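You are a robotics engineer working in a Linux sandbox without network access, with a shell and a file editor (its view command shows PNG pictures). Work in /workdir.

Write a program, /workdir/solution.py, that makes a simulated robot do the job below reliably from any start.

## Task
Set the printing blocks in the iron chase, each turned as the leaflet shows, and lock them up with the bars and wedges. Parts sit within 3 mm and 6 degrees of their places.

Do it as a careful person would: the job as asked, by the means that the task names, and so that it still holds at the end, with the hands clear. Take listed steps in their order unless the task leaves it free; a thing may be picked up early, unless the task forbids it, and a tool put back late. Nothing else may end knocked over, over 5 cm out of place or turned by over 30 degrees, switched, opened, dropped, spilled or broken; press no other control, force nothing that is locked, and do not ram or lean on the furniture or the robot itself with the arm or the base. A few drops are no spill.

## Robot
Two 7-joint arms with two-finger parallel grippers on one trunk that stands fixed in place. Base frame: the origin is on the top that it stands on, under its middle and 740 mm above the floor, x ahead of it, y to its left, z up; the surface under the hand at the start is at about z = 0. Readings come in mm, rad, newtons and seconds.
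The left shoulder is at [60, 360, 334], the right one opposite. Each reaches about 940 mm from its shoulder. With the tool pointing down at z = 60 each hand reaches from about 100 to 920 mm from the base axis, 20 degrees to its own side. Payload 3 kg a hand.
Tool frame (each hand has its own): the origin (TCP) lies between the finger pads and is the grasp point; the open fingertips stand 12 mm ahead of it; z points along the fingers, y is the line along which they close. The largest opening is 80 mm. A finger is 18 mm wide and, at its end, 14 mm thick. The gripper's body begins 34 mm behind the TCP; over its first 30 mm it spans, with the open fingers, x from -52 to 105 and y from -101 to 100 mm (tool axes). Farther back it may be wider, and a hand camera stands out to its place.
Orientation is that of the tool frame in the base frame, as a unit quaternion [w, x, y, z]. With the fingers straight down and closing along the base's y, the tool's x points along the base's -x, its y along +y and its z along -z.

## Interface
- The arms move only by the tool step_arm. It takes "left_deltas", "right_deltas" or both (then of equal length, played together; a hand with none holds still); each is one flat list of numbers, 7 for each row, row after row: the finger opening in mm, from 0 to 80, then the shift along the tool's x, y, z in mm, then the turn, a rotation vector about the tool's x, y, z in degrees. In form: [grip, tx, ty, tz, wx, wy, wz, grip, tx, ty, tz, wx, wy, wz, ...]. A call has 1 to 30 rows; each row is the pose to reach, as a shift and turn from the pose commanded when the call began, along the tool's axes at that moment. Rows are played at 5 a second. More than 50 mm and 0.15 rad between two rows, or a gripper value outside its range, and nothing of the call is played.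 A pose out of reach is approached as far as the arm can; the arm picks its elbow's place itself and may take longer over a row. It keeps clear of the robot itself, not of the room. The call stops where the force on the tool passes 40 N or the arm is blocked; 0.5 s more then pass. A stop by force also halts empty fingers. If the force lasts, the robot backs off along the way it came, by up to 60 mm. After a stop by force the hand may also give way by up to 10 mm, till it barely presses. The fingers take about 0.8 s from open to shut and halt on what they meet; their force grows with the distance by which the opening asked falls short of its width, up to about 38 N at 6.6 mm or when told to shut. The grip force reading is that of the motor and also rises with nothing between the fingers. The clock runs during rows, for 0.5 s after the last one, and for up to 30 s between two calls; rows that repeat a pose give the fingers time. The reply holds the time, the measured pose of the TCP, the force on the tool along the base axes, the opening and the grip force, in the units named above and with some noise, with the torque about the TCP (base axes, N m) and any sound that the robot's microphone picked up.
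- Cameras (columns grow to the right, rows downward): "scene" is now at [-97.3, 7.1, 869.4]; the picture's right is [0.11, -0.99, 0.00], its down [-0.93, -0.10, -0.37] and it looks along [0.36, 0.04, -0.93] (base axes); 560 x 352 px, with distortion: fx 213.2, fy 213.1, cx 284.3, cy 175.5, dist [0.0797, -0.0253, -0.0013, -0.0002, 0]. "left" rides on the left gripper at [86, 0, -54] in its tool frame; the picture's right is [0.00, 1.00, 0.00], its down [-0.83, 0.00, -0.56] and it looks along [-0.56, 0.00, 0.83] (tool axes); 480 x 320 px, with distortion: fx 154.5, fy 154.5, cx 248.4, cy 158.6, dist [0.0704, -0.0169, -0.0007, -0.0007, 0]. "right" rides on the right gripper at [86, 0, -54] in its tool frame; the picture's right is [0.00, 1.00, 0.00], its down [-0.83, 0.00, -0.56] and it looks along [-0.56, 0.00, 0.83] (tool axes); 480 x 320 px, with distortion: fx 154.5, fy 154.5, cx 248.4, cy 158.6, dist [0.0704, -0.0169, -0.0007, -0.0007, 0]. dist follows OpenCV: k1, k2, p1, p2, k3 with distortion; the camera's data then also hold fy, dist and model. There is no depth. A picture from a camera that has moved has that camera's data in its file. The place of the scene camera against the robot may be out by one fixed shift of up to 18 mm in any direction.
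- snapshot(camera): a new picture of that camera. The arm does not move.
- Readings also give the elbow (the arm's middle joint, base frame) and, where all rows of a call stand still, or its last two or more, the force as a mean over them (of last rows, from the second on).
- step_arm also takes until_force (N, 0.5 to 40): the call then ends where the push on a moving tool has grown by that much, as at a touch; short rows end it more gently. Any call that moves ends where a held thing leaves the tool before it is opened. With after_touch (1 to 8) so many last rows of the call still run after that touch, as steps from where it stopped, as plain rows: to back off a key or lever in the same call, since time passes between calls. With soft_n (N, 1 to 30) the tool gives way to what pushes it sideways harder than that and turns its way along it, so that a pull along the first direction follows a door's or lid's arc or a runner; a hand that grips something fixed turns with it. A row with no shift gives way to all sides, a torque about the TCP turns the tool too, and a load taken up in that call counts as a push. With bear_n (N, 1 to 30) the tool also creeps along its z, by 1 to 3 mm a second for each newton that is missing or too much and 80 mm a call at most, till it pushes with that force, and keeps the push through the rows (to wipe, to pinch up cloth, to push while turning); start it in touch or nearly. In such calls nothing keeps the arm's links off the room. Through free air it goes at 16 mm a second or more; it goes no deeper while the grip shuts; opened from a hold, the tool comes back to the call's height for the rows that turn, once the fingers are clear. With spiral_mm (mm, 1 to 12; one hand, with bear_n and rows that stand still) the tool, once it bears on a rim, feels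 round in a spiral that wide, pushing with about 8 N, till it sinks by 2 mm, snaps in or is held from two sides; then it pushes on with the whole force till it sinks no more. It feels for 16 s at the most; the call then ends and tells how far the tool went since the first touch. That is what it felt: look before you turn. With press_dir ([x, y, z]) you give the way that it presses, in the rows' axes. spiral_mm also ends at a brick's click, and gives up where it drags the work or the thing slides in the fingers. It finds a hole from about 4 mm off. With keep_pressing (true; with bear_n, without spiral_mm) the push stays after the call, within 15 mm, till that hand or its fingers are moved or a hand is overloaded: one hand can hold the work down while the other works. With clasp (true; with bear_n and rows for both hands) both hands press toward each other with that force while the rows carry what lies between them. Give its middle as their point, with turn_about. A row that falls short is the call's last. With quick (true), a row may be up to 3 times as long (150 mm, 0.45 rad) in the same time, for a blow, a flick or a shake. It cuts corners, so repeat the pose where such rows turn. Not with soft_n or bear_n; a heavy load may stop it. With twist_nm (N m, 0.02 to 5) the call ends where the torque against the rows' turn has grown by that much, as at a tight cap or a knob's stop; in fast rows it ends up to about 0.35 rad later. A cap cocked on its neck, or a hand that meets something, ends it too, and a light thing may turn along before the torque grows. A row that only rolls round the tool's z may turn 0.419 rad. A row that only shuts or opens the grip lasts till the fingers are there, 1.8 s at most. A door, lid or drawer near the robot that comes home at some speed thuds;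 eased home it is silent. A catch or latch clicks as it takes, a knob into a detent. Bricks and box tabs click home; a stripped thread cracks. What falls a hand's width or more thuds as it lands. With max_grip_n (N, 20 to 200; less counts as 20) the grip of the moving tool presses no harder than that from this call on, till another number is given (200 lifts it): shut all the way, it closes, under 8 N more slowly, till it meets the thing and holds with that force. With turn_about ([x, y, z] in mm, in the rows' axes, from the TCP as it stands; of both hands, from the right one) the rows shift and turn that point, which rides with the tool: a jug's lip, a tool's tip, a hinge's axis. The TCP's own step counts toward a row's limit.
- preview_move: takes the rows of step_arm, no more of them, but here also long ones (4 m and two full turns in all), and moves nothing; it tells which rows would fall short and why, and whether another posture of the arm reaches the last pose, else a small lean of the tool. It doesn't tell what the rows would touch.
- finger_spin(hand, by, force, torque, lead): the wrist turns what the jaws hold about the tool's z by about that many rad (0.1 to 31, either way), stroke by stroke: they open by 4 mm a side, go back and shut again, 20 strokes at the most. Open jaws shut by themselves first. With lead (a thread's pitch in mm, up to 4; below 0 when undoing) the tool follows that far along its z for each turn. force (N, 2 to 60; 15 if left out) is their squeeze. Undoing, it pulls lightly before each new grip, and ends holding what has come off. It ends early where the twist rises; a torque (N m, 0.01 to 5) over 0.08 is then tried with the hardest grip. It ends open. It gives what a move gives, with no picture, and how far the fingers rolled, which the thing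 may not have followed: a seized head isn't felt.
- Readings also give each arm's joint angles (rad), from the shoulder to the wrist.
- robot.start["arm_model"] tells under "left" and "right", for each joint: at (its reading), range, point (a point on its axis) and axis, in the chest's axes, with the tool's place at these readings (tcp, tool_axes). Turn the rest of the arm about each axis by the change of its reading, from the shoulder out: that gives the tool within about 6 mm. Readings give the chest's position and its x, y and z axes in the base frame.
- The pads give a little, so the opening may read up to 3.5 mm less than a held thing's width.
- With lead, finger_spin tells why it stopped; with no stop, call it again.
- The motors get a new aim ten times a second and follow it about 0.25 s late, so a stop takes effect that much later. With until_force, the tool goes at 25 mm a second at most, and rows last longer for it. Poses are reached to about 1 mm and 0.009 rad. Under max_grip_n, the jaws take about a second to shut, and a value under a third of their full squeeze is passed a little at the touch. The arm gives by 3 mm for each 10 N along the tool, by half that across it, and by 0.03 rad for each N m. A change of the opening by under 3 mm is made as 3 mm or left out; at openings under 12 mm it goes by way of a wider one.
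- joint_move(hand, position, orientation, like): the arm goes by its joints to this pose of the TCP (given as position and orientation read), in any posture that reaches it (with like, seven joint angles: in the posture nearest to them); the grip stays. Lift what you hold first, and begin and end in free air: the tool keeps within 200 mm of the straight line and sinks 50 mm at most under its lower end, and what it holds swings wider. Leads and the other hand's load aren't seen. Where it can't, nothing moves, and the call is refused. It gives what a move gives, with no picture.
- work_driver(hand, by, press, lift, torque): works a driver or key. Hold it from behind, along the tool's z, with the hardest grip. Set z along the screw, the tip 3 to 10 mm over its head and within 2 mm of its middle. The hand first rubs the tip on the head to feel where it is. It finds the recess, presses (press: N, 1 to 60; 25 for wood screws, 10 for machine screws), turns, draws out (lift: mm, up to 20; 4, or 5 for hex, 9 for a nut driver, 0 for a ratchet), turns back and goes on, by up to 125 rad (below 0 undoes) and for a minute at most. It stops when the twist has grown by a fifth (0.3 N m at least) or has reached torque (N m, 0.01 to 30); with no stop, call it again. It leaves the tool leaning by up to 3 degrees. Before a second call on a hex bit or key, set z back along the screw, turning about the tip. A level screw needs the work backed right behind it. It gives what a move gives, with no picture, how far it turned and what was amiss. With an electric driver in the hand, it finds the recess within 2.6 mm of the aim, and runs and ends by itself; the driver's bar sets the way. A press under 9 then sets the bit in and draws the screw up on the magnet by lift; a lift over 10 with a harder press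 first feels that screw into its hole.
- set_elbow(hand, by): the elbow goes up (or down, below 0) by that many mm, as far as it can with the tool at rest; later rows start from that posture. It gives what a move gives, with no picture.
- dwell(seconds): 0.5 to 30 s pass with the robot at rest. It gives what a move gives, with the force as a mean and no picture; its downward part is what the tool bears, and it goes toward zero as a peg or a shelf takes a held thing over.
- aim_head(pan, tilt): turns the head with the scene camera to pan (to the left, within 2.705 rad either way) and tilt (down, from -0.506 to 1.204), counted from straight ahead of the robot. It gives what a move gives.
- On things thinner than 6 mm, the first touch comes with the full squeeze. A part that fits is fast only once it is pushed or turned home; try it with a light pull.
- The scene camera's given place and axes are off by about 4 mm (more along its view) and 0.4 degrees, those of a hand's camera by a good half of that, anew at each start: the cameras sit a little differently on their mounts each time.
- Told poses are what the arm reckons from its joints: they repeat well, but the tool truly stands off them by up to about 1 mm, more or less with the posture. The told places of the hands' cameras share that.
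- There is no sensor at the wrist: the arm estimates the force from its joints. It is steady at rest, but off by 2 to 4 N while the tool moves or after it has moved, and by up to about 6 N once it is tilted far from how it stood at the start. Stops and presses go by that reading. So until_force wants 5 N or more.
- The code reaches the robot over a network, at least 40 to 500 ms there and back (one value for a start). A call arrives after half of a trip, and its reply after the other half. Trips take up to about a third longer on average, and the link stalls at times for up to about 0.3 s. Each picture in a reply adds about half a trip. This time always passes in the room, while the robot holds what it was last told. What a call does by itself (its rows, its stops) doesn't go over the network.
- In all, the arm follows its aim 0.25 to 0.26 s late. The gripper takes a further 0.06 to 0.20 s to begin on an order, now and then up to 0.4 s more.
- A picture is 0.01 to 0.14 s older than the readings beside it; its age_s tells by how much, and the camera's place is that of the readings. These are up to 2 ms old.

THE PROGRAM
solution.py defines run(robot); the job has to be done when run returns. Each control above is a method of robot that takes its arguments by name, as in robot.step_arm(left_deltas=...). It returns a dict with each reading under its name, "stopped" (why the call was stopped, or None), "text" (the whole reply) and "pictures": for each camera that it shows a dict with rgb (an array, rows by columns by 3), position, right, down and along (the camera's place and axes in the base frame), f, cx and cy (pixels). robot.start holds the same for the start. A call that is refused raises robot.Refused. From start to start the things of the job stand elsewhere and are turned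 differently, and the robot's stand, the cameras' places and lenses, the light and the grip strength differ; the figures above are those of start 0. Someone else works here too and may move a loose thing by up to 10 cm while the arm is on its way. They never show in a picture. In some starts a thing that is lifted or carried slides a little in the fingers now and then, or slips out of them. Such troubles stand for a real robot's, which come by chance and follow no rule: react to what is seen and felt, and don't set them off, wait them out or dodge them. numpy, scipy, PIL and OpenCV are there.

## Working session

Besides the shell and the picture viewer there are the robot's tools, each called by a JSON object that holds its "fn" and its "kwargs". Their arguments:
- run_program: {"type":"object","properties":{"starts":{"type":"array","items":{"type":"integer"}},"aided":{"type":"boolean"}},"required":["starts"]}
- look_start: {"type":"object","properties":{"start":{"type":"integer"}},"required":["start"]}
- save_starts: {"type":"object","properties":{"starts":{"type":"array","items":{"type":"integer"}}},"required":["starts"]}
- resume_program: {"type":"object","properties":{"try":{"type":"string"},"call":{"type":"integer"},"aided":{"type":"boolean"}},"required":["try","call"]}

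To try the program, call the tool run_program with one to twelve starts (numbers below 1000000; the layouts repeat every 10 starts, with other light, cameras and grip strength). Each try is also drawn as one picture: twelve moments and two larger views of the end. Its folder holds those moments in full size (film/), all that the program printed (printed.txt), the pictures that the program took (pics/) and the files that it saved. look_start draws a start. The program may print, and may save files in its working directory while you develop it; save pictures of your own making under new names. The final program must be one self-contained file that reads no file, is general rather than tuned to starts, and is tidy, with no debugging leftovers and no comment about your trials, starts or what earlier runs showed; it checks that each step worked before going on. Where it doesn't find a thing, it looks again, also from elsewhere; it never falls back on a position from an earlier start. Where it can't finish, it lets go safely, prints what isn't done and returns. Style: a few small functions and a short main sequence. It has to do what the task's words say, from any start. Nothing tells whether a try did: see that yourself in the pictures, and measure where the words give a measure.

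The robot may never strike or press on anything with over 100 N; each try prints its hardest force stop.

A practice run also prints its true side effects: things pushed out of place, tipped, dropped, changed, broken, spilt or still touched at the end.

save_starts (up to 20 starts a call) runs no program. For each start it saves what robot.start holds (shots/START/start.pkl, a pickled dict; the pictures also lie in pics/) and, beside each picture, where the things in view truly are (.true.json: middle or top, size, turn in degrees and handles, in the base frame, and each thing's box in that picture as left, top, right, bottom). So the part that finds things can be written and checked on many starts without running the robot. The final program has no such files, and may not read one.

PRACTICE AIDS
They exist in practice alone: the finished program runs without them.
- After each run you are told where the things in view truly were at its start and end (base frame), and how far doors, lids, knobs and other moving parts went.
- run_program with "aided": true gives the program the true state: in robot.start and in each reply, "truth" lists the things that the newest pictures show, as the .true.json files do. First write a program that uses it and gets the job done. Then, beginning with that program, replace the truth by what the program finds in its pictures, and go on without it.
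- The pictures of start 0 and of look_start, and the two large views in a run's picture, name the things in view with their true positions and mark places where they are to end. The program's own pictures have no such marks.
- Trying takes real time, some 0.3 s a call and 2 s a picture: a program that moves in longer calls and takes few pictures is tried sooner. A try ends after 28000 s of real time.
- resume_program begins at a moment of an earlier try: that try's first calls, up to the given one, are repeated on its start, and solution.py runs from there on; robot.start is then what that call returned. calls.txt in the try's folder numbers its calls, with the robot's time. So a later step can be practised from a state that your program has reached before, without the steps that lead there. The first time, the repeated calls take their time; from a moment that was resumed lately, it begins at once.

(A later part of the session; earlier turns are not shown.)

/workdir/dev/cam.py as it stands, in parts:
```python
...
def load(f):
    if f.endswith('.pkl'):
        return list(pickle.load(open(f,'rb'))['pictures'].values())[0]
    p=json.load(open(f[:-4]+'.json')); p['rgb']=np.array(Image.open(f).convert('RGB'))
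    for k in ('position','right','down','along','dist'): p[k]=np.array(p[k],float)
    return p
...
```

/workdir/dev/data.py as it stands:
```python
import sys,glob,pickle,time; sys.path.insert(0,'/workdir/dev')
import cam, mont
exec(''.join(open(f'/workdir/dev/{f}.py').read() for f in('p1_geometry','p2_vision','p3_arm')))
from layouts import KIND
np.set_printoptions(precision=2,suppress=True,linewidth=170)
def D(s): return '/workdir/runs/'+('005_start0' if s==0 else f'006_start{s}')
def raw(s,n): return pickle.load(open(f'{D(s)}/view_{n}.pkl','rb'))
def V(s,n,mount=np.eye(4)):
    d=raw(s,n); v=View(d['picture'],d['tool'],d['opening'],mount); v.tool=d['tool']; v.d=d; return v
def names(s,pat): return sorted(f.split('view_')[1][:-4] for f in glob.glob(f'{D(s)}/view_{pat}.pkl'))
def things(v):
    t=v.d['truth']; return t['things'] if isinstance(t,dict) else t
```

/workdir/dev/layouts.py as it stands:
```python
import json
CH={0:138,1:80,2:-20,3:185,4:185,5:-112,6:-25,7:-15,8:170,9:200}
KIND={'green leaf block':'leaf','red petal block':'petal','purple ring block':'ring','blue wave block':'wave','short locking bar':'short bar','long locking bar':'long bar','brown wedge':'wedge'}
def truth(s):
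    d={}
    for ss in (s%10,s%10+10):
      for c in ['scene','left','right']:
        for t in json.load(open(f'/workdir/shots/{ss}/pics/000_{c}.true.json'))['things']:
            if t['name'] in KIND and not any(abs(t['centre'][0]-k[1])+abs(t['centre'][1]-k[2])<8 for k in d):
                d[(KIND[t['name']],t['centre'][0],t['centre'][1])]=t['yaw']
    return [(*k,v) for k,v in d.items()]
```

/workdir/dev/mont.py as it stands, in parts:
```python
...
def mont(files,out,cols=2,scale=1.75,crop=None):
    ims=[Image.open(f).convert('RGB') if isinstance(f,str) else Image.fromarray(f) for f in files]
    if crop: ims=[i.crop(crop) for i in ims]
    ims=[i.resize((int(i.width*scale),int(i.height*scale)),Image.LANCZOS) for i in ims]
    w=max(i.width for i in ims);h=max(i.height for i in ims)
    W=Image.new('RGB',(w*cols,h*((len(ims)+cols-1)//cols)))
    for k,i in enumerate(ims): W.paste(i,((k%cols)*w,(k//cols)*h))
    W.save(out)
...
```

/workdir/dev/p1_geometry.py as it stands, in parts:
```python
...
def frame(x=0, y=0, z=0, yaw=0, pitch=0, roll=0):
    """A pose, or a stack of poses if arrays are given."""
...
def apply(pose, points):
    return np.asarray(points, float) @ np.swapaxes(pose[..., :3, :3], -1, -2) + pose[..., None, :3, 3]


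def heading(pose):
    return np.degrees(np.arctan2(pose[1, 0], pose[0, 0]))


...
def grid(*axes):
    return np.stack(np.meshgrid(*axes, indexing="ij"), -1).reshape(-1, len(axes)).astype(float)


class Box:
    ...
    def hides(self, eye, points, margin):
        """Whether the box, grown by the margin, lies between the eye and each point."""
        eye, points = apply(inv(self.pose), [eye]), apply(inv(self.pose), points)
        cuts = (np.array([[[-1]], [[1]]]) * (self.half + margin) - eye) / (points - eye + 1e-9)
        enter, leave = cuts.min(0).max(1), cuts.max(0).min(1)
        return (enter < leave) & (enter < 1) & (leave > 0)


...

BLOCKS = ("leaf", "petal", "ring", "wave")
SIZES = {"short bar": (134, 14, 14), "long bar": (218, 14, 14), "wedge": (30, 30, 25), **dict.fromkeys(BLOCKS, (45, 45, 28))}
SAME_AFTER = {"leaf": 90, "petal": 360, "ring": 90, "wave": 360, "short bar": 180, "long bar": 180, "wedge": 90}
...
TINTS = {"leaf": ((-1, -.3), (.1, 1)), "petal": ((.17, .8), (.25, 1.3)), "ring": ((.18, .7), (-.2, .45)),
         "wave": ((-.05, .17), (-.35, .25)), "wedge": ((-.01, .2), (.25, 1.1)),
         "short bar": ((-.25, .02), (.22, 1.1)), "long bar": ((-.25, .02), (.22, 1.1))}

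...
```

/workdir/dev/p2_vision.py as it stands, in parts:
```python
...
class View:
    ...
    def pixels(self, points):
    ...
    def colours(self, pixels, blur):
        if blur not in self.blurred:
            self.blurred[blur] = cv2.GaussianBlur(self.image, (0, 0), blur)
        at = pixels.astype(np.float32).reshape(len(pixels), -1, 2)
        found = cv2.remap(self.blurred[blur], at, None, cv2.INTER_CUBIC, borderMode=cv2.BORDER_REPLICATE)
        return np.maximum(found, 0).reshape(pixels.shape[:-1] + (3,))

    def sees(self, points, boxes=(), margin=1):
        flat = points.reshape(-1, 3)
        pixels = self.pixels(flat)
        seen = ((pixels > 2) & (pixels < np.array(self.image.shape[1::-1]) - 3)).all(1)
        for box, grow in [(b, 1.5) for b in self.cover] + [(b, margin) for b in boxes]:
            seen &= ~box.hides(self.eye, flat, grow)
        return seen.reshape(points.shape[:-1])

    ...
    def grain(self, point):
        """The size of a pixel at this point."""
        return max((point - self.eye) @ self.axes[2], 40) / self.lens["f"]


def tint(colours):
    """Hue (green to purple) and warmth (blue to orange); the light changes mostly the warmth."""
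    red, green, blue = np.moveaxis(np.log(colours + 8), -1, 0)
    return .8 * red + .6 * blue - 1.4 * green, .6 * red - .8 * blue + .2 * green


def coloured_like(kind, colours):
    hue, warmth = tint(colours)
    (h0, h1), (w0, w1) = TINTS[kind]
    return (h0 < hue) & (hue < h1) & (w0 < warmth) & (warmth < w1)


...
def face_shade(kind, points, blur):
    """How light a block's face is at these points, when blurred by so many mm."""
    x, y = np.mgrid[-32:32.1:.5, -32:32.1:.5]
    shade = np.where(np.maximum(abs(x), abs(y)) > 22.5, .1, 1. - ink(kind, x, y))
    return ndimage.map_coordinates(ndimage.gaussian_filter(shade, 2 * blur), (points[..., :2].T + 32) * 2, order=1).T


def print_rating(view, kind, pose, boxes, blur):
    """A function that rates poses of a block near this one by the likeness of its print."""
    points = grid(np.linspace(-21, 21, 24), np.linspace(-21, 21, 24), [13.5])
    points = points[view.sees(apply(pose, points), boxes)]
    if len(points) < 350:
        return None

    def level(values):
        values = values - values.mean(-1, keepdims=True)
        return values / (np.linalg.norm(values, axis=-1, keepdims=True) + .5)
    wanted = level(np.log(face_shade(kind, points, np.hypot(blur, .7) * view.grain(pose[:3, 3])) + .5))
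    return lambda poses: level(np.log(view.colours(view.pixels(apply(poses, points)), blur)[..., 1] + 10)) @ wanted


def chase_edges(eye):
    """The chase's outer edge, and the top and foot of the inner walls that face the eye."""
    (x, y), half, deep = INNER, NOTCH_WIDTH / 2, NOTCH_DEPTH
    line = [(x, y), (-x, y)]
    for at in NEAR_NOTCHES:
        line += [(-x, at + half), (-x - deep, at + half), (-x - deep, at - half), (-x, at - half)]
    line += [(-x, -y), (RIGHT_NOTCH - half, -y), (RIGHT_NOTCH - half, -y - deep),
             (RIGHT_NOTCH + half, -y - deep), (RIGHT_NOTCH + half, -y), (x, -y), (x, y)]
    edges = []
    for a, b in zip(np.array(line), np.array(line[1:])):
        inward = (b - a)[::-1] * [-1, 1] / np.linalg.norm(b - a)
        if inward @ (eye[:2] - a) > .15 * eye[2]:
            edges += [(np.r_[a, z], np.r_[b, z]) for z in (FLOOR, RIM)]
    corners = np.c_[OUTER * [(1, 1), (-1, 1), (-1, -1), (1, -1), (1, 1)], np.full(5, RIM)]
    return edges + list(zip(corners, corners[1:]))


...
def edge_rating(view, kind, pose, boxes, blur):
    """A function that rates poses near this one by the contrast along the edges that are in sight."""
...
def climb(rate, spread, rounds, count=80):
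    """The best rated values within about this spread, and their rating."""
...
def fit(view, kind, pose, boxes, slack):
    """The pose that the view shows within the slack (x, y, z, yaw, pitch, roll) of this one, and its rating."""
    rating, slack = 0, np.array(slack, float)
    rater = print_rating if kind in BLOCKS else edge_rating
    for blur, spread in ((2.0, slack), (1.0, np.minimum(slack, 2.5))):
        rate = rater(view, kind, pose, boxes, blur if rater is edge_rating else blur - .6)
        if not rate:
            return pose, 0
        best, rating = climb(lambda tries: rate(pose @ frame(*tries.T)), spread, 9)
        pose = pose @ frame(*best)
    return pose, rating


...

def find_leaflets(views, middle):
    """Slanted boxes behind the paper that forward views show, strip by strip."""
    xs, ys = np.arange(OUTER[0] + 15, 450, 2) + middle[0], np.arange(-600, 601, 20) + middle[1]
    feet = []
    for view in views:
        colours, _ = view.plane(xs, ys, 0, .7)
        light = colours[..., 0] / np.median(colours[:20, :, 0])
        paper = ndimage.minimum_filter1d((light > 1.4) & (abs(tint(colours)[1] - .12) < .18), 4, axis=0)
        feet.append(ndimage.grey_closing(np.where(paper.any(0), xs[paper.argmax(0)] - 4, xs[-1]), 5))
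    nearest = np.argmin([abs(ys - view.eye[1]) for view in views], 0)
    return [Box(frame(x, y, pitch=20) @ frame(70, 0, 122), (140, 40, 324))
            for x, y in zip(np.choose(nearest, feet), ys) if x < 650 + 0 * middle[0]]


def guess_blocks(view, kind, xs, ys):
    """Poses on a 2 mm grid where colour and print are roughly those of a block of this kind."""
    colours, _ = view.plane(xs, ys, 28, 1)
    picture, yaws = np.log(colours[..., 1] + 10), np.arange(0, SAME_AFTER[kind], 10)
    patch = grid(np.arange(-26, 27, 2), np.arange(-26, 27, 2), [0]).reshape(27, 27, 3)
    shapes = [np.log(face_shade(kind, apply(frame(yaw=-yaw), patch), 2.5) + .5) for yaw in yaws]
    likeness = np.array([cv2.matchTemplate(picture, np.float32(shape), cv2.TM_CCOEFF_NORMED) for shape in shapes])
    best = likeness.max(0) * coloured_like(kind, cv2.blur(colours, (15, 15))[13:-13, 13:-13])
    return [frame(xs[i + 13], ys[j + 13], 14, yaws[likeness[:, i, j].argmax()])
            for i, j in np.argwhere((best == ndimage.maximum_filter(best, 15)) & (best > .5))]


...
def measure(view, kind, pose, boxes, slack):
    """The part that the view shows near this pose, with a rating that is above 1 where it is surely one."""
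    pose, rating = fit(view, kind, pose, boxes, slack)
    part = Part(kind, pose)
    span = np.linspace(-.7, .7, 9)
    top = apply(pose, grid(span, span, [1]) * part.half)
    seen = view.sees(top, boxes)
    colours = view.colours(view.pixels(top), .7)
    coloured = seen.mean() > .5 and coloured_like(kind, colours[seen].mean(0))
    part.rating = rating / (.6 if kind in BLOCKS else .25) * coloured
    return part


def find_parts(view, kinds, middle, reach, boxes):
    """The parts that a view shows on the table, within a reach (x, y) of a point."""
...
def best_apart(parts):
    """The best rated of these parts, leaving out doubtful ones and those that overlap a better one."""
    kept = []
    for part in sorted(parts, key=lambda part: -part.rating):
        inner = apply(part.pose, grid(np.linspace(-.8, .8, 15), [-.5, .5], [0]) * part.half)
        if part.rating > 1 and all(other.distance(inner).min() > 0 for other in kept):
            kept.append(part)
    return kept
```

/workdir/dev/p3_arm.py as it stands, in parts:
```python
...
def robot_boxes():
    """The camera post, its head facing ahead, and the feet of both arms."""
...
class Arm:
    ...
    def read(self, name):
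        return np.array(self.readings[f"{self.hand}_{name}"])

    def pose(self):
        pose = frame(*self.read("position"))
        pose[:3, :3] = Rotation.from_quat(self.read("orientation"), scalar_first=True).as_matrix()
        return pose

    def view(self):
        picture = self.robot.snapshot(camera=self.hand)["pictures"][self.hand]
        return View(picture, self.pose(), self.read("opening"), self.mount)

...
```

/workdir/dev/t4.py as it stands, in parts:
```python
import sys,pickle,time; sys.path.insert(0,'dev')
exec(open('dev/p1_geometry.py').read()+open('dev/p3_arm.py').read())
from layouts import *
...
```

View /workdir/v/a.png

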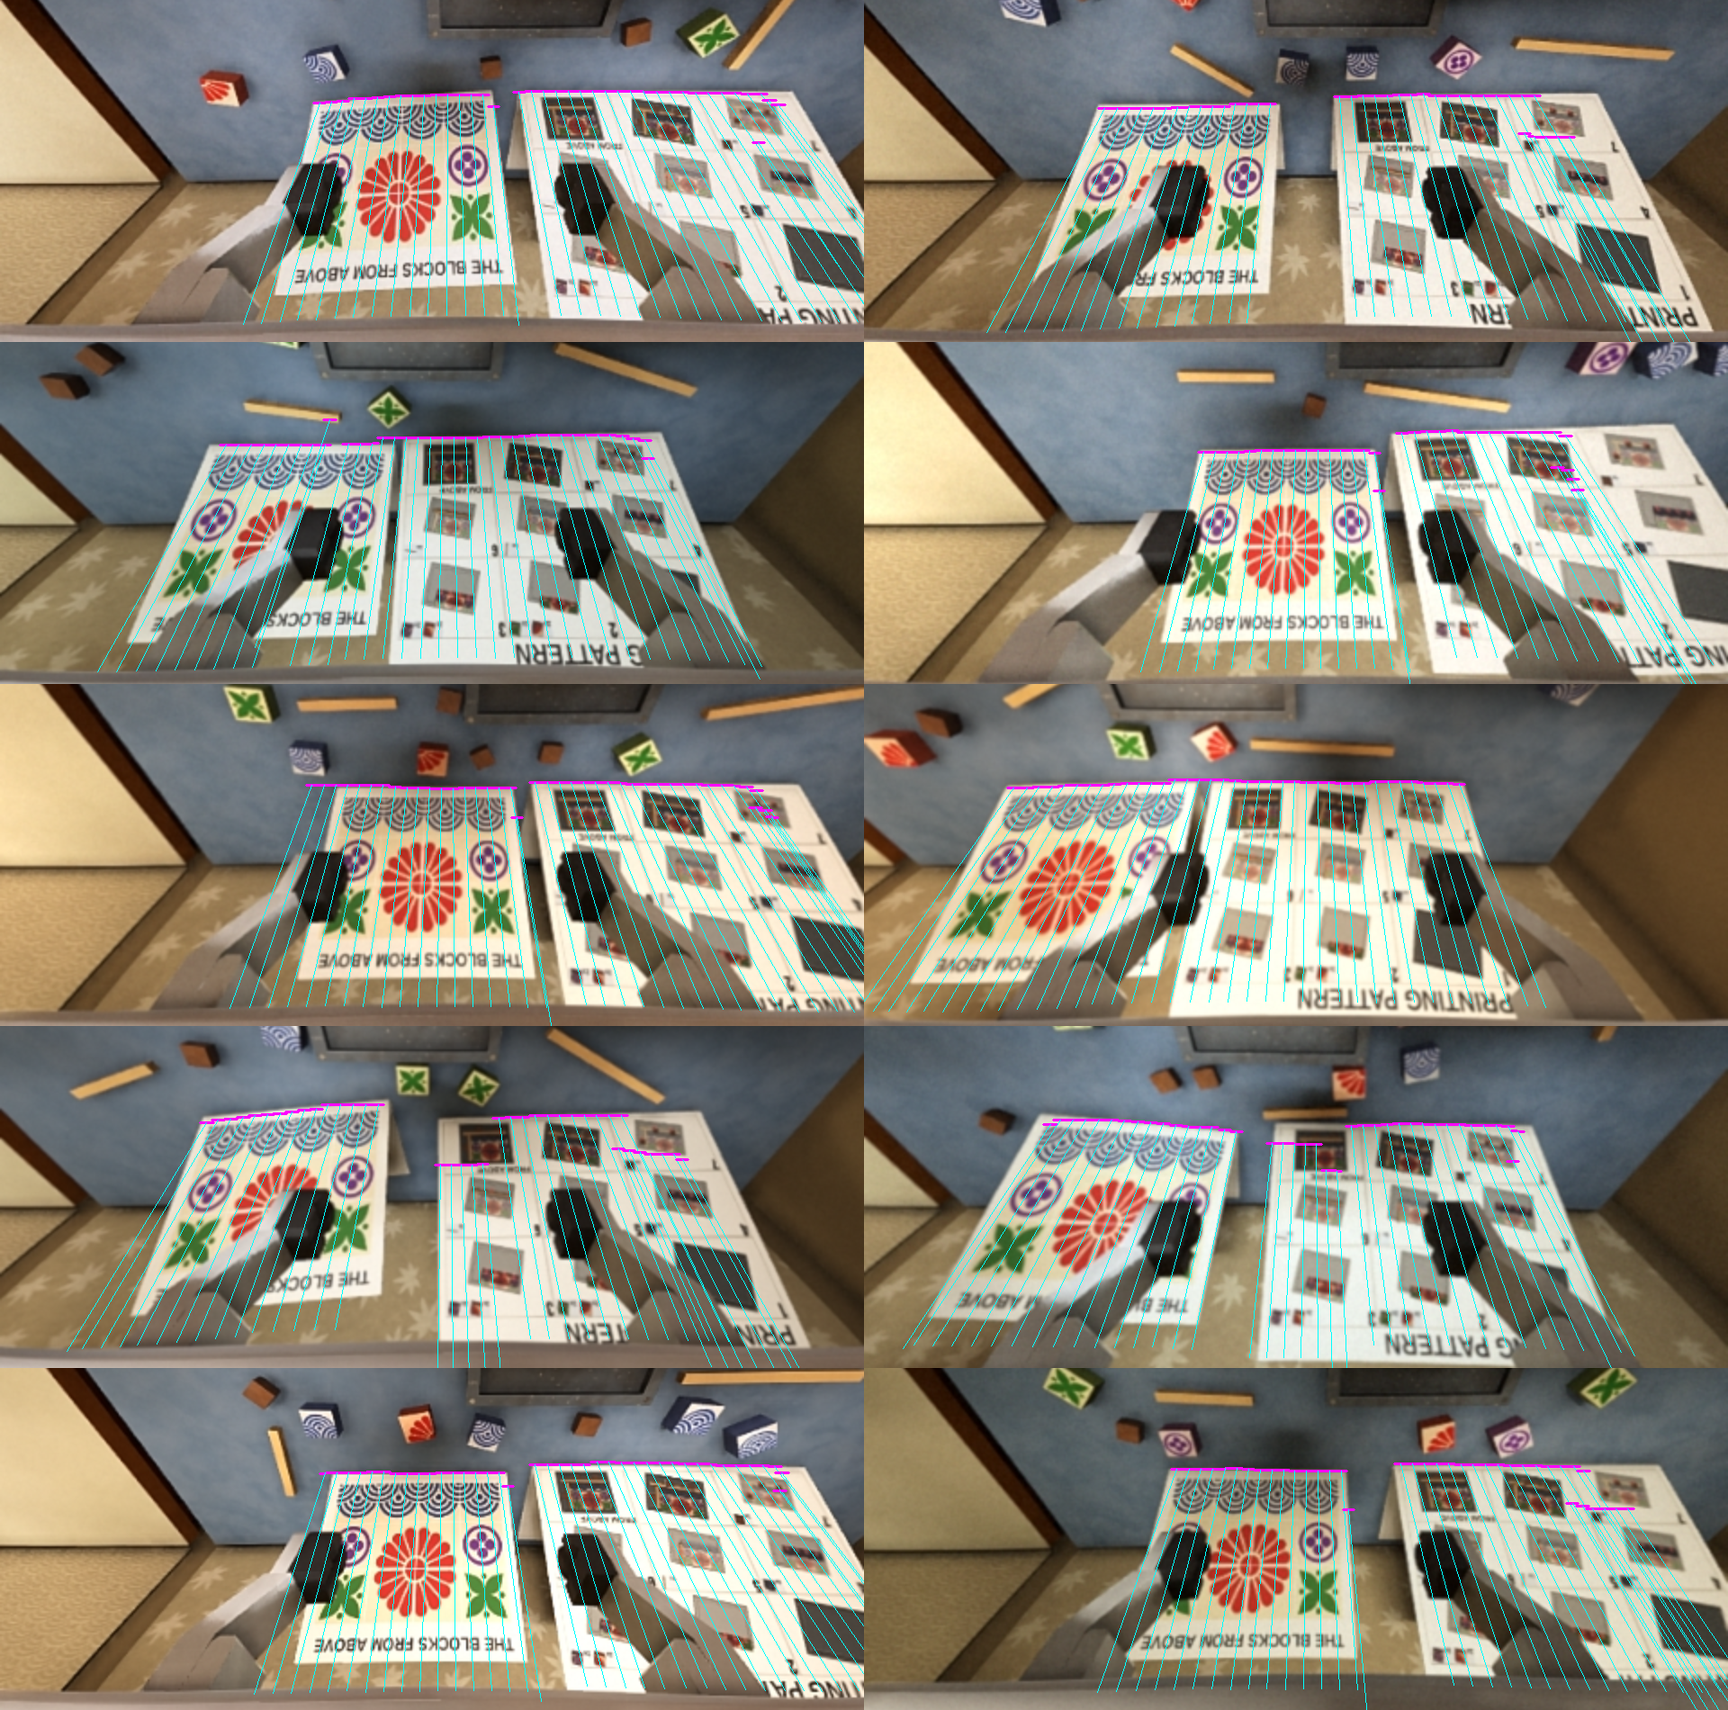

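```bash
cd /workdir; python - <<'E'
s=open('dev/p2_vision.py').read()
a=s.index('def find_leaflets'); b=s.index('def guess_blocks')
s=s[:a]+'''def find_leaflet(views, width, length):
    """A box behind a leaflet's leaning front, which is lighter than what lies around it, and its rating."""
    def outline(grow):
        y, z = np.array([[-1, 1, 1, -1, -1], [-1, -1, 1, 1, -1]]) * [[width / 2 + grow], [length / 2 + grow]]
        corners = np.c_[0 * y, y, z + length / 2]
        return np.linspace(corners[:-1], corners[1:], 12)[1:-1].reshape(-1, 3)

    def rate(spots, reach):
        points = apply(frame(*spots.T[:2], 0, spots[:, 2], LEAFLET_LEAN), np.vstack([outline(-reach), outline(reach)]))
        light = np.log([view.colours(view.pixels(points), 1)[..., 0] + 10 for view in views])
        return np.clip(light[..., :40] - light[..., 40:], -.5, .5).mean((0, 2))
    spots = grid(np.arange(440, 640, 8), np.arange(-600, 601, 12), np.arange(-20, 21, 4))
    spot = spots[np.concatenate([rate(some, 9) for some in np.array_split(spots, 20)]).argmax()]
    best, rating = climb(lambda tries: rate(spot + tries, 4), (8, 12, 4), 8)
    x, y, yaw = spot + best
    return Box(frame(x, y, 0, yaw, LEAFLET_LEAN) @ frame(60, 0, length / 2), (120, width, length)), rating


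'''+s[b:]
open('dev/p2_vision.py','w').write(s)
s=open('dev/p1_geometry.py').read()
s=s.replace('''
BLOCKS =''','''LEAFLETS, LEAFLET_LEAN = ((420, 282), (300, 246)), 20

BLOCKS =''',1)
open('dev/p1_geometry.py','w').write(s)
E
cat > /tmp/m.py <<'E'
exec(open('dev/data.py').read())
ims=[]; LEAF={}
for s in range(10):
    vs=[V(s,n) for n in('mid1','left1','right1')]; v=vs[0]; im=cv2.resize(v.lens['rgb'],None,fx=2,fy=2); t=time.time(); LEAF[s]=[]
    for size in LEAFLETS:
        b,r=find_leaflet(vs,*size); LEAF[s].append(b); print(s,apply(b.pose,[[-60,0,-b.half[2]]])[0],'%.0f %.2f'%(heading(b.pose),r),end='   ')
        c=np.array([(-1,-1,-1),(-1,1,-1),(-1,1,1),(-1,-1,1),(-1,-1,-1)])*b.half
        a=v.pixels(apply(b.pose,np.linspace(c[:-1],c[1:],20).reshape(-1,3)))*2+.5
        for p in a: cv2.circle(im,p.astype(int),2,(255,0,255),-1)
    print('%.1fs'%(time.time()-t))
    ims.append(im[220:600])
pickle.dump({s:[(b.pose,b.half*2) for b in l] for s,l in LEAF.items()},open('/tmp/leaf.pkl','wb'))
mont.mont(ims,'v/a.png',3,.6)
E
python /tmp/m.py
```

```text
0 [511.63 363.48   0.  ] 1 0.23   0 [522.28 -36.25   0.  ] 4 0.22   1.0s
1 [ 542.91 -103.83    0.  ] -0 0.18   1 [ 542.52 -164.42    0.  ] 0 0.20   0.9s
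2 [517.31 175.91   0.  ] 2 0.24   2 [516.01 234.16   0.  ] 1 0.22   0.8s
3 [502.96 376.66   0.  ] 3 0.24   3 [548.24  -4.42   0.  ] 0 0.21   0.9s
4 [525.86 386.56   0.  ] 1 0.20   4 [533.22  -1.62   0.  ] -1 0.20   0.9s
5 [527.85  78.9    0.  ] 1 0.21   5 [528.14 139.8    0.  ] 1 0.18   0.9s
6 [510.32 232.84   0.  ] 2 0.21   6 [510.97 288.69   0.  ] 3 0.17   0.9s
7 [525.41 187.72   0.  ] 1 0.23   7 [ 526.43 -236.88    0.  ] -8 0.24   0.9s
8 [523.76 389.39   0.  ] 1 0.20   8 [523.06 450.32   0.  ] 0 0.20   0.9s
9 [523.66 382.08   0.  ] 1 0.20   9 [531.98 -48.82   0.  ] -2 0.20   0.9s
```

View /workdir/v/a.png

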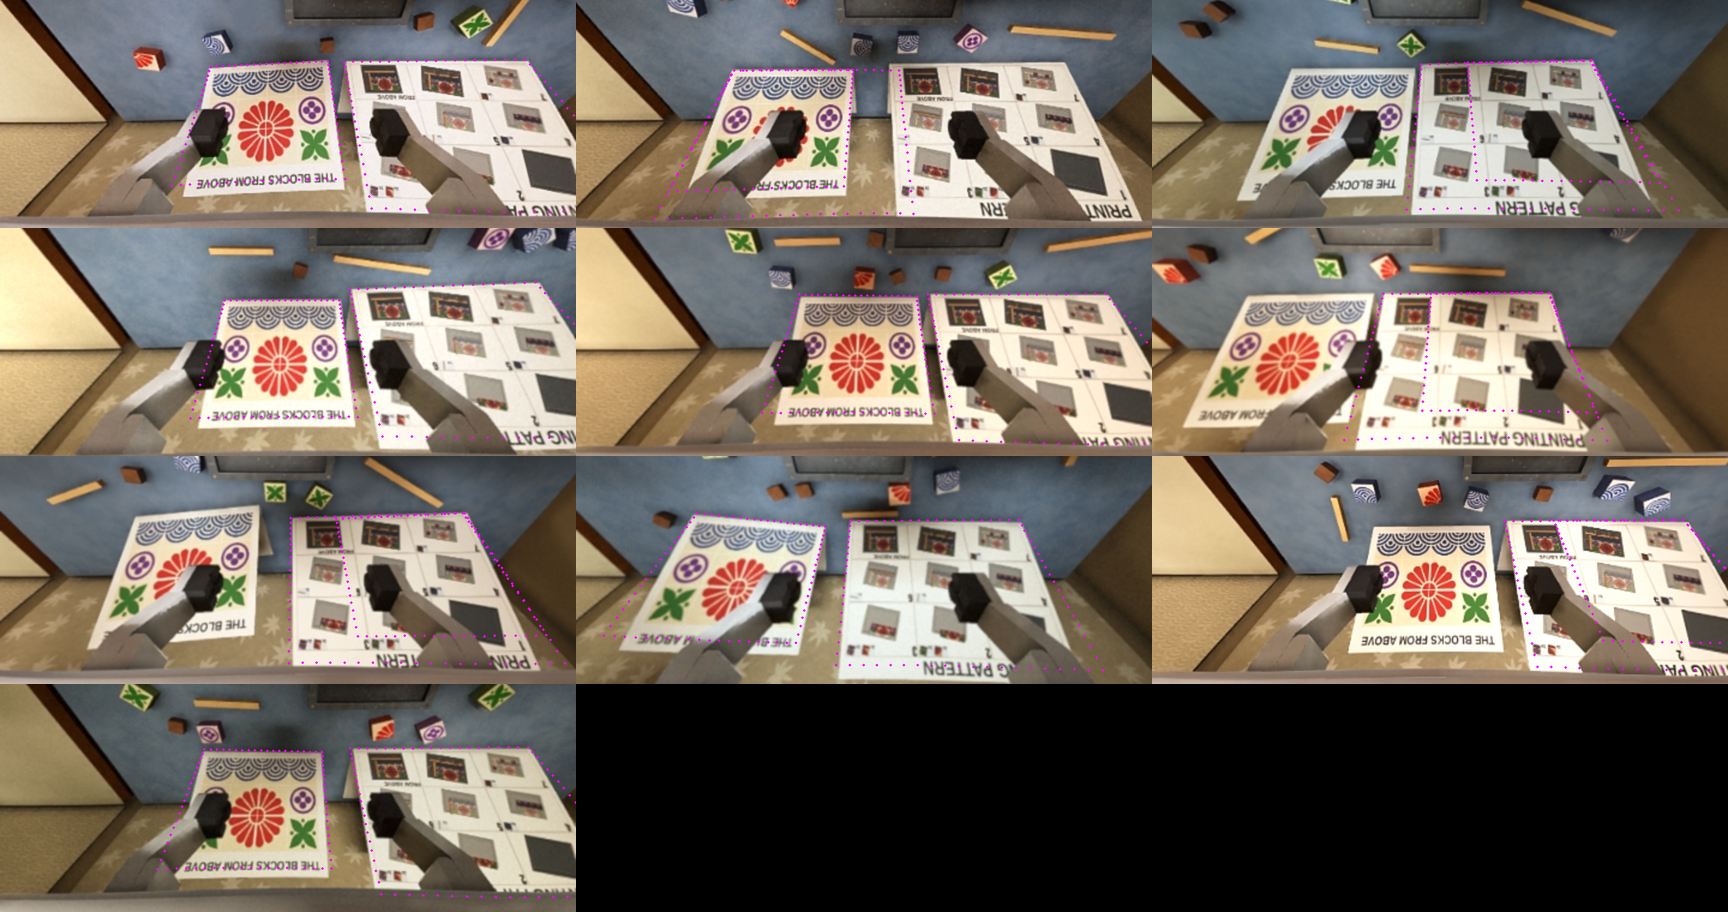

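```bash
cd /workdir; cat > /tmp/m.py <<'E'
exec(open('dev/data.py').read())
I={0:[(512,363,1),(522,-36,4)],3:[(503,377,3),(548,-4,0)],9:[(523,390,0),(532,-52,-1)],7:[(525,188,1),(526,-237,-8)],4:[(526,387,1),(533,-2,-1)]}
for s,l in I.items():
  vs=[V(s,n) for n in('mid1','left1','right1')]
  for (x,y,yaw),(W,L) in zip(l,LEAFLETS):
    def rate(T,reach):
        out=[]
        for t in T:
            w,ln=W+t[4],L+t[5]
            def outline(grow):
                y, z = np.array([[-1, 1, 1, -1, -1], [-1, -1, 1, 1, -1]]) * [[w / 2 + grow], [ln / 2 + grow]]
                c = np.c_[0 * y, y, z + ln / 2]
                return np.linspace(c[:-1], c[1:], 22)[1:-1].reshape(-1, 3)
            out.append(apply(frame(x+t[0],y+t[1],0,yaw+t[2],20+t[3]),np.vstack([outline(-reach),outline(reach)])))
        light=np.log([v.colours(v.pixels(np.array(out)),1)[...,0]+10 for v in vs])
        return np.clip(light[...,:80]-light[...,80:],-.5,.5).mean((0,2))
    b,r=climb(lambda T:rate(T,9),(6,15,3,14,10,50),15,200)
    c,r=climb(lambda T:rate(T+b,3),(3,5,1,3,5,10),15,120); b=b+c
    print(s,b+[x,y,yaw,20,W,L],'%.2f'%r)
E
python /tmp/m.py
```

```text
0 [511.81 367.94   0.04  28.81 422.87 296.74] 0.34
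0 [522.13 -38.34   4.81  28.38 303.47 264.41] 0.34
3 [503.29 381.98   2.59  29.   422.19 311.78] 0.29
3 [547.12  -3.7    0.43  27.85 302.64 298.77] 0.26
9 [523.78 390.88  -0.23  30.31 420.52 282.75] 0.30
9 [533.84 -50.64  -0.05  29.95 304.37 279.5 ] 0.31
7 [524.64 188.3   -0.15  29.02 426.5  295.52] 0.33
7 [ 525.57 -240.68   -6.54   28.58  304.15  265.52] 0.33
4 [525.22 391.75  -0.    29.67 422.71 308.08] 0.33
4 [535.64  -0.67   0.41  29.76 304.59 264.98] 0.39
```

```bash
cd /workdir; sed -i 's/((420, 282), (300, 246)), 20/((422, 302), (303, 264)), 29/' dev/p1_geometry.py; cat > /tmp/m.py <<'E'
exec(open('dev/data.py').read())
LEAF={}
for s in range(10):
    vs=[V(s,n) for n in('mid1','left1','right1')]; t=time.time(); LEAF[s]=[]
    for size in LEAFLETS:
        b,r=find_leaflet(vs,*size); LEAF[s].append(b); print(s,apply(b.pose,[[-60,0,-b.half[2]]])[0],'%.0f %.2f'%(heading(b.pose),r),end='   ')
    print('%.1fs'%(time.time()-t))
pickle.dump({s:[(b.pose,b.half*2) for b in l] for s,l in LEAF.items()},open('/tmp/leaf.pkl','wb'))
E
python /tmp/m.py; cat > dev/t6.py <<'E'
exec(open('/workdir/dev/data.py').read())
TURN={'leaf':0,'ring':0,'wave':90,'petal':-90}
CAL=pickle.load(open('/tmp/cal.pkl','rb')); LEAF=pickle.load(open('/tmp/leaf.pkl','rb'))
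good={k:[] for k in SIZES}; NS=['mid0','mid1','left0','left1','right0','right1']
for s in map(int,sys.argv[1]):
    C=CAL[s,'right'][1]; cy=C[1,3]; T=[]
    boxes=robot_boxes()+[Box(*b) for b in LEAF[s]]+[Box(C@frame(z=8),(210,255,16))]
    for n in NS:
        for t in things(V(s,n)):
            if t['name'] in KIND and not any(np.hypot(t['centre'][0]-u[1],t['centre'][1]-u[2])<5 for u in T): T.append((KIND[t['name']],*t['centre'][:2],t['yaw']))
    found={}; t0=time.time(); allp=[]
    for n in NS:
        v=V(s,n); v=V(s,n,CAL.get((s,v.d['hand']),[np.eye(4)])[0]); ey=v.eye[1]; lo,hi=max(ey-450,cy-590),min(ey+450,cy+590)
        for p in find_parts(v,SIZES,(280,(lo+hi)/2),(360,(hi-lo)/2),boxes):
            P=p.pose; allp.append(p)
            m=[u for u in T if np.hypot(u[1]-P[0,3],u[2]-P[1,3])<12]
            if m and m[0][0]==p.kind and abs(dy:=(heading(P)-m[0][3]-TURN.get(p.kind,0)+45)%SAME_AFTER[p.kind]-45)<12:
                good[p.kind].append((p.rating,np.hypot(m[0][1]-P[0,3],m[0][2]-P[1,3]),abs(dy))); found.setdefault(m[0],[]).append(p.rating)
            else: print('  false',s,n,p.kind,P[:2,3],'%.0f %.2f'%(heading(P),p.rating),m)
    print(s,len(T),len(best_apart(allp)),'%.1fs'%(time.time()-t0),'missing',[u for u in T if u not in found],'worst',sorted((round(float(max(r)),2),u[0],len(r)) for u,r in found.items())[:3])
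for k,g in good.items(): print(k,len(g),*np.percentile(g,[0,10,50,90,100],axis=0).T)
E
timeout 500 python dev/t6.py 0123456789 | cut -c1-200 | head -90
```

```text
0 [510.3  367.07   0.  ] 0 0.31   0 [521.12 -38.15   0.  ] 5 0.36   1.0s
1 [520.68 288.85   0.  ] 1 0.34   1 [ 542.65 -165.4     0.  ] 0 0.36   0.8s
2 [515.92 179.73   0.  ] 1 0.37   2 [ 532.47 -200.9     0.  ] 1 0.41   0.8s
3 [504.24 382.66   0.  ] 2 0.29   3 [548.3   -4.15   0.  ] 0 0.29   0.9s
4 [527.6  391.84   0.  ] 0 0.31   4 [536.81   0.04   0.  ] 0 0.42   0.8s
5 [528.21  82.07   0.  ] 0 0.35   5 [ 530.98 -304.46    0.  ] 2 0.35   0.9s
6 [510.41 234.44   0.  ] 2 0.28   6 [ 495.27 -201.76    0.  ] 7 0.35   0.8s
7 [523.19 186.34   0.  ] 0 0.30   7 [ 526.31 -240.1     0.  ] -7 0.35   0.8s
8 [521.8  391.26   0.  ] 0 0.26   8 [539.91 -11.46   0.  ] 1 0.35   0.9s
9 [525.5 391.9   0. ] -0 0.28   9 [532.65 -47.61   0.  ] -2 0.34   0.9s
  false 0 mid1 wave [518.96 252.75] 163 1.10 []
0 18 19 54.3s missing [] worst [(1.17, 'wave', 2), (1.22, 'wave', 1), (1.22, 'wave', 2)]
  false 1 mid0 short bar [430.89 409.47] 85 2.06 []
  false 1 mid0 wedge [92.63 20.45] 111 2.00 []
  false 1 mid0 petal [193.2  423.07] 93 1.20 []
  false 1 mid0 wave [ 497.21 -104.31] 159 1.05 []
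  false 1 mid0 wave [488.9 114.6] -176 1.03 []
  false 1 mid1 short bar [431.81 409.67] 85 2.06 []
  false 1 mid1 wave [529.76 170.43] 163 1.07 []
  false 1 mid1 wave [ 532.95 -320.24] 40 1.04 []
  false 1 left0 wedge [93.93 23.62] 34 1.97 []
  false 1 right0 wedge [95.09 20.26] -156 1.73 []
  false 1 right1 wave [ 490.47 -115.85] 141 1.00 []
1 16 20 53.6s missing [] worst [(1.1, 'wave', 3), (1.15, 'wave', 4), (1.18, 'wave', 6)]
  false 2 mid1 wedge [ 385.23 -408.12] -148 1.80 []
  false 2 mid1 wave [ 477.85 -180.92] 172 1.03 []
  false 2 mid1 wave [ 470.38 -226.14] 171 1.00 []
  false 2 left1 wave [488.41   9.49] 3 1.03 []
  false 2 right0 wedge [ 384.62 -407.11] 126 1.39 []
  false 2 right0 wave [ 539.17 -365.6 ] 76 1.01 []
  false 2 right0 wave [ 476.45 -240.48] 151 1.01 []
  false 2 right1 wedge [ 385.95 -407.41] 37 1.48 []
  false 2 right1 wave [ 483.74 -164.62] 169 1.02 []
2 16 20 51.4s missing [('short bar', 467.0, -194.0, -99.0)] worst [(1.24, 'wave', 4), (1.26, 'wave', 2), (1.27, 'wave', 3)]
  false 3 mid0 wave [471.56 388.09] -28 1.02 []
  false 3 mid0 wave [445.36 156.19] 173 1.01 []
  false 3 mid1 short bar [433.53 183.94] 80 2.08 []
  false 3 mid1 wave [515.5  265.29] 172 1.08 []
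  false 3 mid1 wave [419.95 -36.06] -177 1.01 []
  false 3 left0 wave [424.96 281.01] -2 1.04 []
  false 3 right0 wave [417.76 232.02] -10 1.03 []
  false 3 right0 wave [424.2  265.63] -9 1.03 []
3 17 20 55.5s missing [] worst [(1.22, 'wave', 2), (1.23, 'wave', 4), (1.24, 'wave', 2)]
  false 4 mid0 wedge [377.68  39.65] 170 1.41 []
  false 4 mid0 petal [226.94 446.4 ] -141 1.24 []
  false 4 mid0 wave [  19.38 -243.81] -74 1.00 []
  false 4 mid1 wedge [377.97  39.45] -103 1.49 []
  false 4 mid1 petal [239.11 425.62] 33 1.21 []
  false 4 mid1 wave [ 502.63 -109.91] -3 1.02 []
  false 4 mid1 wave [504.04 120.9 ] 1 1.02 []
  false 4 mid1 wave [504.7  -30.99] -2 1.01 []
  false 4 mid1 wave [494.01 271.64] 0 1.00 []
  false 4 left1 wave [493.79 225.98] -0 1.04 []
  false 4 left1 wave [493.71 368.93] -0 1.04 []
  false 4 right0 wedge [373.89  38.07] 166 1.68 []
  false 4 right1 wedge [374.29  37.86] -104 1.76 []
  false 4 right1 wave [491.24 257.51] -1 1.02 []
4 16 25 55.1s missing [] worst [(1.16, 'wave', 3), (1.26, 'wave', 4), (1.27, 'wave', 2)]
  false 5 mid0 petal [ 305.17 -377.99] 60 1.12 []
  false 5 mid0 wave [473.34 116.84] -179 1.03 []
  false 5 mid0 wave [469.48  50.29] -178 1.03 []
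  false 5 mid0 wave [467.66  14.34] 178 1.03 []
  false 5 mid1 short bar [452.47  12.26] 88 1.64 []
  false 5 mid1 petal [ 300.64 -361.72] -142 1.16 []
  false 5 mid1 wave [495.17  -6.81] -3 1.03 []
  false 5 mid1 wave [470.48 127.25] 169 1.03 []
  false 5 left0 wave [514.91 327.21] -166 1.03 []
  false 5 left0 wave [425.7  -18.69] -6 1.01 []
  false 5 left1 wave [495.74 -82.97] 0 1.02 []
  false 5 right0 wedge [ 289.74 -507.75] 160 1.38 []
  false 5 right1 wedge [ 292.66 -506.39] 68 1.40 []
  false 5 right1 wave [ 501.04 -431.47] 0 1.02 []
5 16 23 48.0s missing [] worst [(1.16, 'wave', 3), (1.2, 'wave', 3), (1.28, 'wave', 2)]
  false 6 mid0 wedge [ 251.38 -234.33] 73 1.72 []
  false 6 mid1 short bar [402.49 244.67] 61 2.16 []
  false 6 mid1 wedge [ 251.88 -232.98] 162 1.80 []
  false 6 mid1 wave [491.58 449.22] -42 1.02 []
  false 6 mid1 wave [459.77 308.96] 152 1.01 []
  false 6 left1 wave [477.42 269.71] -2 1.01 []
  false 6 right1 wedge [ 234.01 -166.39] 87 1.56 [('wedge', 230.0, -164.0, 159.0)]
  false 6 right1 wedge [ 254.22 -235.03] 164 1.31 []
  false 6 right1 wave [478.51 -39.79] -29 1.03 []
6 16 20 45.9s missing [] worst [(1.22, 'wave', 3), (1.24, 'wave', 4), (1.26, 'wave', 2)]
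  false 7 mid0 wedge [ 428.54 -111.08] -164 1.78 []
  false 7 mid0 short bar [310.75 409.5 ] 8 1.66 []
  false 7 mid0 wave [194.96 402.56] -80 1.00 []
  false 7 mid1 wedge [ 428.35 -110.13] 102 1.79 []
  false 7 right0 wedge [ 429.75 -113.89] 107 1.82 []
  false 7 right1 wedge [ 429.03 -113.75] -175 1.97 []
  false 7 right1 petal [430.63  60.6 ] -129 1.14 []
7 16 17 46.2s missing [] worst [(1.21, 'wave', 4), (1.29, 'wave', 2), (1.32, 'wave', 4)]
  false 8 mid0 short bar [374.75 424.19] 90 2.26 []
  false 8 mid0 wedge [ 391.58 -215.52] 131 1.68 []
  false 8 mid0 wave [489.34  86.85] 170 1.02 []
  false 8 mid1 short bar [375.53 427.43] 90 2.25 []
  false 8 mid1 wedge [ 392.57 -212.52] 132 1.87 []
  false 8 mid1 wave [532.8  279.49] 149 1.16 []
  false 8 mid1 wave [ 567.64 -181.07] 44 1.12 []
  false 8 mid1 wave [507.     2.85] 0 1.06 []
  false 8 left0 wave [428.34 785.07] -92 1.10 []
```

```bash
cd /workdir; cat > /tmp/m.py <<'E'
exec(open('/workdir/dev/data.py').read())
CAL=pickle.load(open('/tmp/cal.pkl','rb')); LEAF=pickle.load(open('/tmp/leaf.pkl','rb'))
NS=['mid0','mid1','left0','left1','right0','right1']; R={k:[] for k in('wave','petal')}
pts=grid(np.arange(-27,28,2),np.arange(-27,28,2),[13.5]); inner=np.abs(pts[:,:2]).max(1)<22
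def ncc(a,b): a=a-a.mean(); b=b-b.mean(); return a@b/np.linalg.norm(a)/np.linalg.norm(b)
t0=time.time()
for s in (1,2,5,6,7,8):
    C=CAL[s,'right'][1]; cy=C[1,3]
    boxes=robot_boxes()+[Box(*b) for b in LEAF[s]]+[Box(C@frame(z=8),(210,255,16))]
    T=[(KIND[t['name']],*t['centre'][:2]) for n in NS for t in things(V(s,n)) if t['name'] in KIND]
    for n in ('mid0','mid1','right1'):
        v=V(s,n); v=V(s,n,CAL.get((s,v.d['hand']),[np.eye(4)])[0]); ey=v.eye[1]; lo,hi=max(ey-450,cy-590),min(ey+450,cy+590)
        for k in R:
            for P in guess_blocks(v,k,np.arange(-80,640,2),np.arange(lo,hi,2)):
                if not v.sees(P[None,:3,3]+[0,0,14],boxes)[0]: continue
                P,r=fit(v,k,P,boxes,(5,5,0,10,0,0))
                if r<.5: continue
                true=any(u[0]==k and np.hypot(u[1]-P[0,3],u[2]-P[1,3])<8 for u in T)
                col=v.colours(v.pixels(apply(P,pts)),.4); g=np.log(col[:,1]+10); w=np.log(face_shade(k,pts,.8*v.grain(P[:3,3]))+.5)
                hp=lambda a:(a-ndimage.gaussian_filter(a.reshape(28,28),3).ravel())
                e=edge_rating(v,k,P,boxes,1.); e=e(P[None])[0] if e else 0
                cells=col.reshape(28,28,3)[3:25,3:25].reshape(2,11,2,11,3).mean((1,3))
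                R[k].append((true,r,ncc(g,w),ncc(hp(g)[inner],hp(w)[inner]),ncc(hp(g),hp(w)),e,tint(cells)[0].min(),tint(col[inner].mean(0))[0]))
print(time.time()-t0)
for k,a in R.items():
    a=np.array(a); t=a[:,0]>0; print(k,t.sum(),(~t).sum(),'r surround hp hp+sur edge minhue hue')
    print(np.percentile(a[t,1:],[0,5,25,50],axis=0)); print(np.percentile(a[~t,1:],[50,90,99,100],axis=0))
E
timeout 550 python /tmp/m.py
```

```text
150.14146518707275
wave 43 238 r surround hp hp+sur edge minhue hue
[[0.59 0.67 0.69 0.69 0.32 0.01 0.02]
 [0.62 0.68 0.76 0.72 0.38 0.02 0.04]
 [0.66 0.74 0.79 0.77 0.44 0.03 0.04]
 [0.71 0.8  0.84 0.79 0.46 0.04 0.05]]
[[ 0.56  0.38  0.43  0.34  0.17 -0.03 -0.01]
 [ 0.61  0.47  0.57  0.5   0.26 -0.01  0.03]
 [ 0.66  0.57  0.62  0.58  0.33  0.07  0.13]
 [ 0.7   0.57  0.64  0.6   0.36  0.1   0.13]]
petal 41 13 r surround hp hp+sur edge minhue hue
[[ 0.82  0.69  0.79  0.69  0.41 -0.01  0.22]
 [ 0.85  0.74  0.86  0.75  0.44  0.01  0.24]
 [ 0.87  0.81  0.91  0.82  0.48  0.02  0.27]
 [ 0.88  0.84  0.93  0.85  0.51  0.04  0.28]]
[[0.64 0.42 0.36 0.14 0.18 0.02 0.19]
 [0.71 0.54 0.47 0.42 0.29 0.22 0.34]
 [0.76 0.59 0.55 0.45 0.34 0.31 0.38]
 [0.76 0.59 0.56 0.45 0.35 0.32 0.38]]
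```

```bash
cd /workdir; python - <<'E'
s=open('dev/p2_vision.py').read()
a=s.index('def print_rating'); b=s.index('def chase_edges')
s=s[:a]+'''def print_rating(view, kind, pose, boxes, blur):
    """A function that rates poses of a block near this one by the likeness of its print."""
    points = grid(np.linspace(-21, 21, 20), np.linspace(-21, 21, 20), [13.5])
    points = points[view.sees(apply(pose, points), boxes)]
    if len(points) < 240:
        return None
    near = np.exp(-np.sum((points[:, None] - points) ** 2, -1) / (60 * blur ** 2))

    def detail(values):
        values = values - values @ (near / near.sum(0))
        return values / (np.linalg.norm(values, axis=-1, keepdims=True) + .05)
    wanted = detail(np.log(face_shade(kind, points, .85 * blur * view.grain(pose[:3, 3])) + .5))
    return lambda poses: detail(np.log(view.colours(view.pixels(apply(poses, points)), blur - .6)[..., 1] + 10)) @ wanted


'''+s[b:]
s=s.replace('''    rater = print_rating if kind in BLOCKS else edge_rating
''','''    rater, rounds, count = (print_rating, 6, 42) if kind in BLOCKS else (edge_rating, 9, 80)
''').replace("blur if rater is edge_rating else blur - .6)","blur)").replace("spread, 9)","spread, rounds, count)")
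s=s.replace("(best > .5))]","(best > .56))]")
s=s.replace('''    part.rating = rating / (.6 if kind in BLOCKS else .25) * coloured
''','''    beyond = apply(pose, grid([-1, 1], [-.3, .3], [1]) * (part.half + [10, 0, 0]))
    beyond = beyond[view.sees(beyond - [0, 0, .1], boxes) & ~part.hides(view.eye, beyond + 30 * (beyond - view.eye), 2)]
    longer = "bar" in kind and len(beyond) and coloured_like(kind, view.colours(view.pixels(beyond), .7)).any()
    part.rating = rating / (.67 if kind in BLOCKS else .25) * coloured * (not longer)
''')
s=s.replace("key=lambda part: -part.rating)","key=lambda part: (part.kind != \"long bar\", -part.rating))")
open('dev/p2_vision.py','w').write(s)
s=open('dev/p1_geometry.py').read()
s=s.replace('(.22, 1.1)','(.17, 1.1)').replace('"wave": ((-.05, .17)','"wave": ((-.01, .17)')
open('dev/p1_geometry.py','w').write(s)
s=open('dev/t6.py').read()
s=s.replace("            else: print(","            elif p.kind!='wedge' or m or sum(u[0]=='wedge' for u in T)>2: print(")
open('dev/t6.py','w').write(s)
E
(OMP_NUM_THREADS=1 timeout 500 python dev/t6.py 01234 > /tmp/o1 2>&1 &  OMP_NUM_THREADS=1 timeout 500 python dev/t6.py 56789 > /tmp/o2 2>&1; wait); cat /tmp/o1 /tmp/o2 | cut -c1-200 | head -70
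```

```text
0 18 18 22.0s missing [] worst [(1.2, 'wave', 2), (1.2, 'wave', 2), (1.24, 'wave', 2)]
1 16 17 18.9s missing [] worst [(1.09, 'wave', 4), (1.1, 'wave', 5), (1.17, 'wave', 4)]
2 16 17 6.7s missing [] worst [(1.18, 'wave', 2), (1.22, 'wave', 4), (1.3, 'wave', 3)]
3 17 17 8.0s missing [] worst [(1.19, 'wave', 2), (1.25, 'wave', 2), (1.25, 'wave', 4)]
4 16 17 13.3s missing [] worst [(1.21, 'wave', 4), (1.22, 'wave', 2), (1.22, 'wave', 3)]
short bar 16 [1.72 1.84 1.99 2.17 2.27] [0.47 0.69 1.49 4.06 5.38] [0.06 0.09 0.3  0.69 0.8 ]
long bar 14 [1.73 1.99 2.17 2.44 2.5 ] [0.36 0.92 1.68 3.6  8.28] [0.25 0.26 0.38 0.64 0.88]
wedge 44 [1.37 1.5  1.76 1.92 2.03] [0.49 0.57 1.86 4.69 5.74] [0.23 0.48 1.59 5.38 7.91]
leaf 31 [1.27 1.29 1.34 1.38 1.4 ] [0.66 0.82 1.68 4.   6.46] [0.01 0.04 0.31 0.59 0.72]
petal 60 [1.31 1.33 1.36 1.39 1.41] [0.16 0.83 1.69 3.92 6.3 ] [0.01 0.08 0.33 0.7  0.97]
ring 23 [1.36 1.36 1.4  1.41 1.42] [0.33 0.64 1.83 4.32 7.35] [0.04 0.07 0.38 0.64 1.26]
wave 62 [1.01 1.07 1.18 1.26 1.31] [0.48 0.87 1.68 3.99 6.36] [0.01 0.09 0.37 0.91 1.54]
5 16 17 10.4s missing [] worst [(1.23, 'wave', 3), (1.25, 'wave', 3), (1.26, 'wave', 2)]
  false 6 mid1 petal [196.66 378.56] -4 1.12 [('petal', 192.0, 389.0, 64.0)]
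  false 6 right1 wedge [ 234.01 -166.44] 86 1.56 [('wedge', 230.0, -164.0, 159.0)]
6 16 17 11.8s missing [] worst [(1.17, 'wave', 2), (1.21, 'wave', 4), (1.23, 'wave', 3)]
7 16 17 11.6s missing [] worst [(1.17, 'wave', 4), (1.29, 'wave', 4), (1.3, 'wave', 2)]
8 17 17 15.0s missing [('long bar', 370.0, 507.0, -90.0)] worst [(1.04, 'wave', 1), (1.04, 'wave', 2), (1.12, 'wave', 2)]
  false 9 left1 wedge [187.97 466.48] -153 2.16 [('petal', 182.0, 458.0, -66.0)]
9 17 16 6.6s missing [('wave', 64.0, 490.0, -115.0)] worst [(1.22, 'wave', 2), (1.23, 'wave', 4), (1.26, 'wave', 4)]
short bar 17 [1.71 1.84 1.93 2.21 2.24] [0.76 1.07 2.45 4.75 8.4 ] [0.1  0.11 0.53 1.75 2.96]
long bar 13 [1.77 1.88 2.16 2.44 2.47] [0.57 0.63 1.58 3.55 3.91] [0.02 0.05 0.4  0.8  0.86]
wedge 33 [1.23 1.42 1.7  1.84 2.02] [0.51 0.89 2.48 4.3  6.64] [ 0.25  0.46  2.23  5.81 10.48]
leaf 36 [1.24 1.27 1.37 1.4  1.4 ] [0.57 0.91 2.58 5.25 7.79] [0.01 0.05 0.33 0.64 1.34]
petal 59 [1.29 1.31 1.37 1.4  1.42] [0.7  0.91 2.19 4.15 6.67] [0.   0.03 0.38 0.82 1.1 ]
ring 34 [1.3  1.35 1.4  1.42 1.42] [0.32 0.69 1.97 4.24 5.2 ] [0.01 0.05 0.33 0.69 1.42]
wave 56 [1.01 1.05 1.21 1.29 1.34] [0.15 0.68 2.11 3.66 5.41] [0.   0.07 0.35 0.88 1.62]
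```

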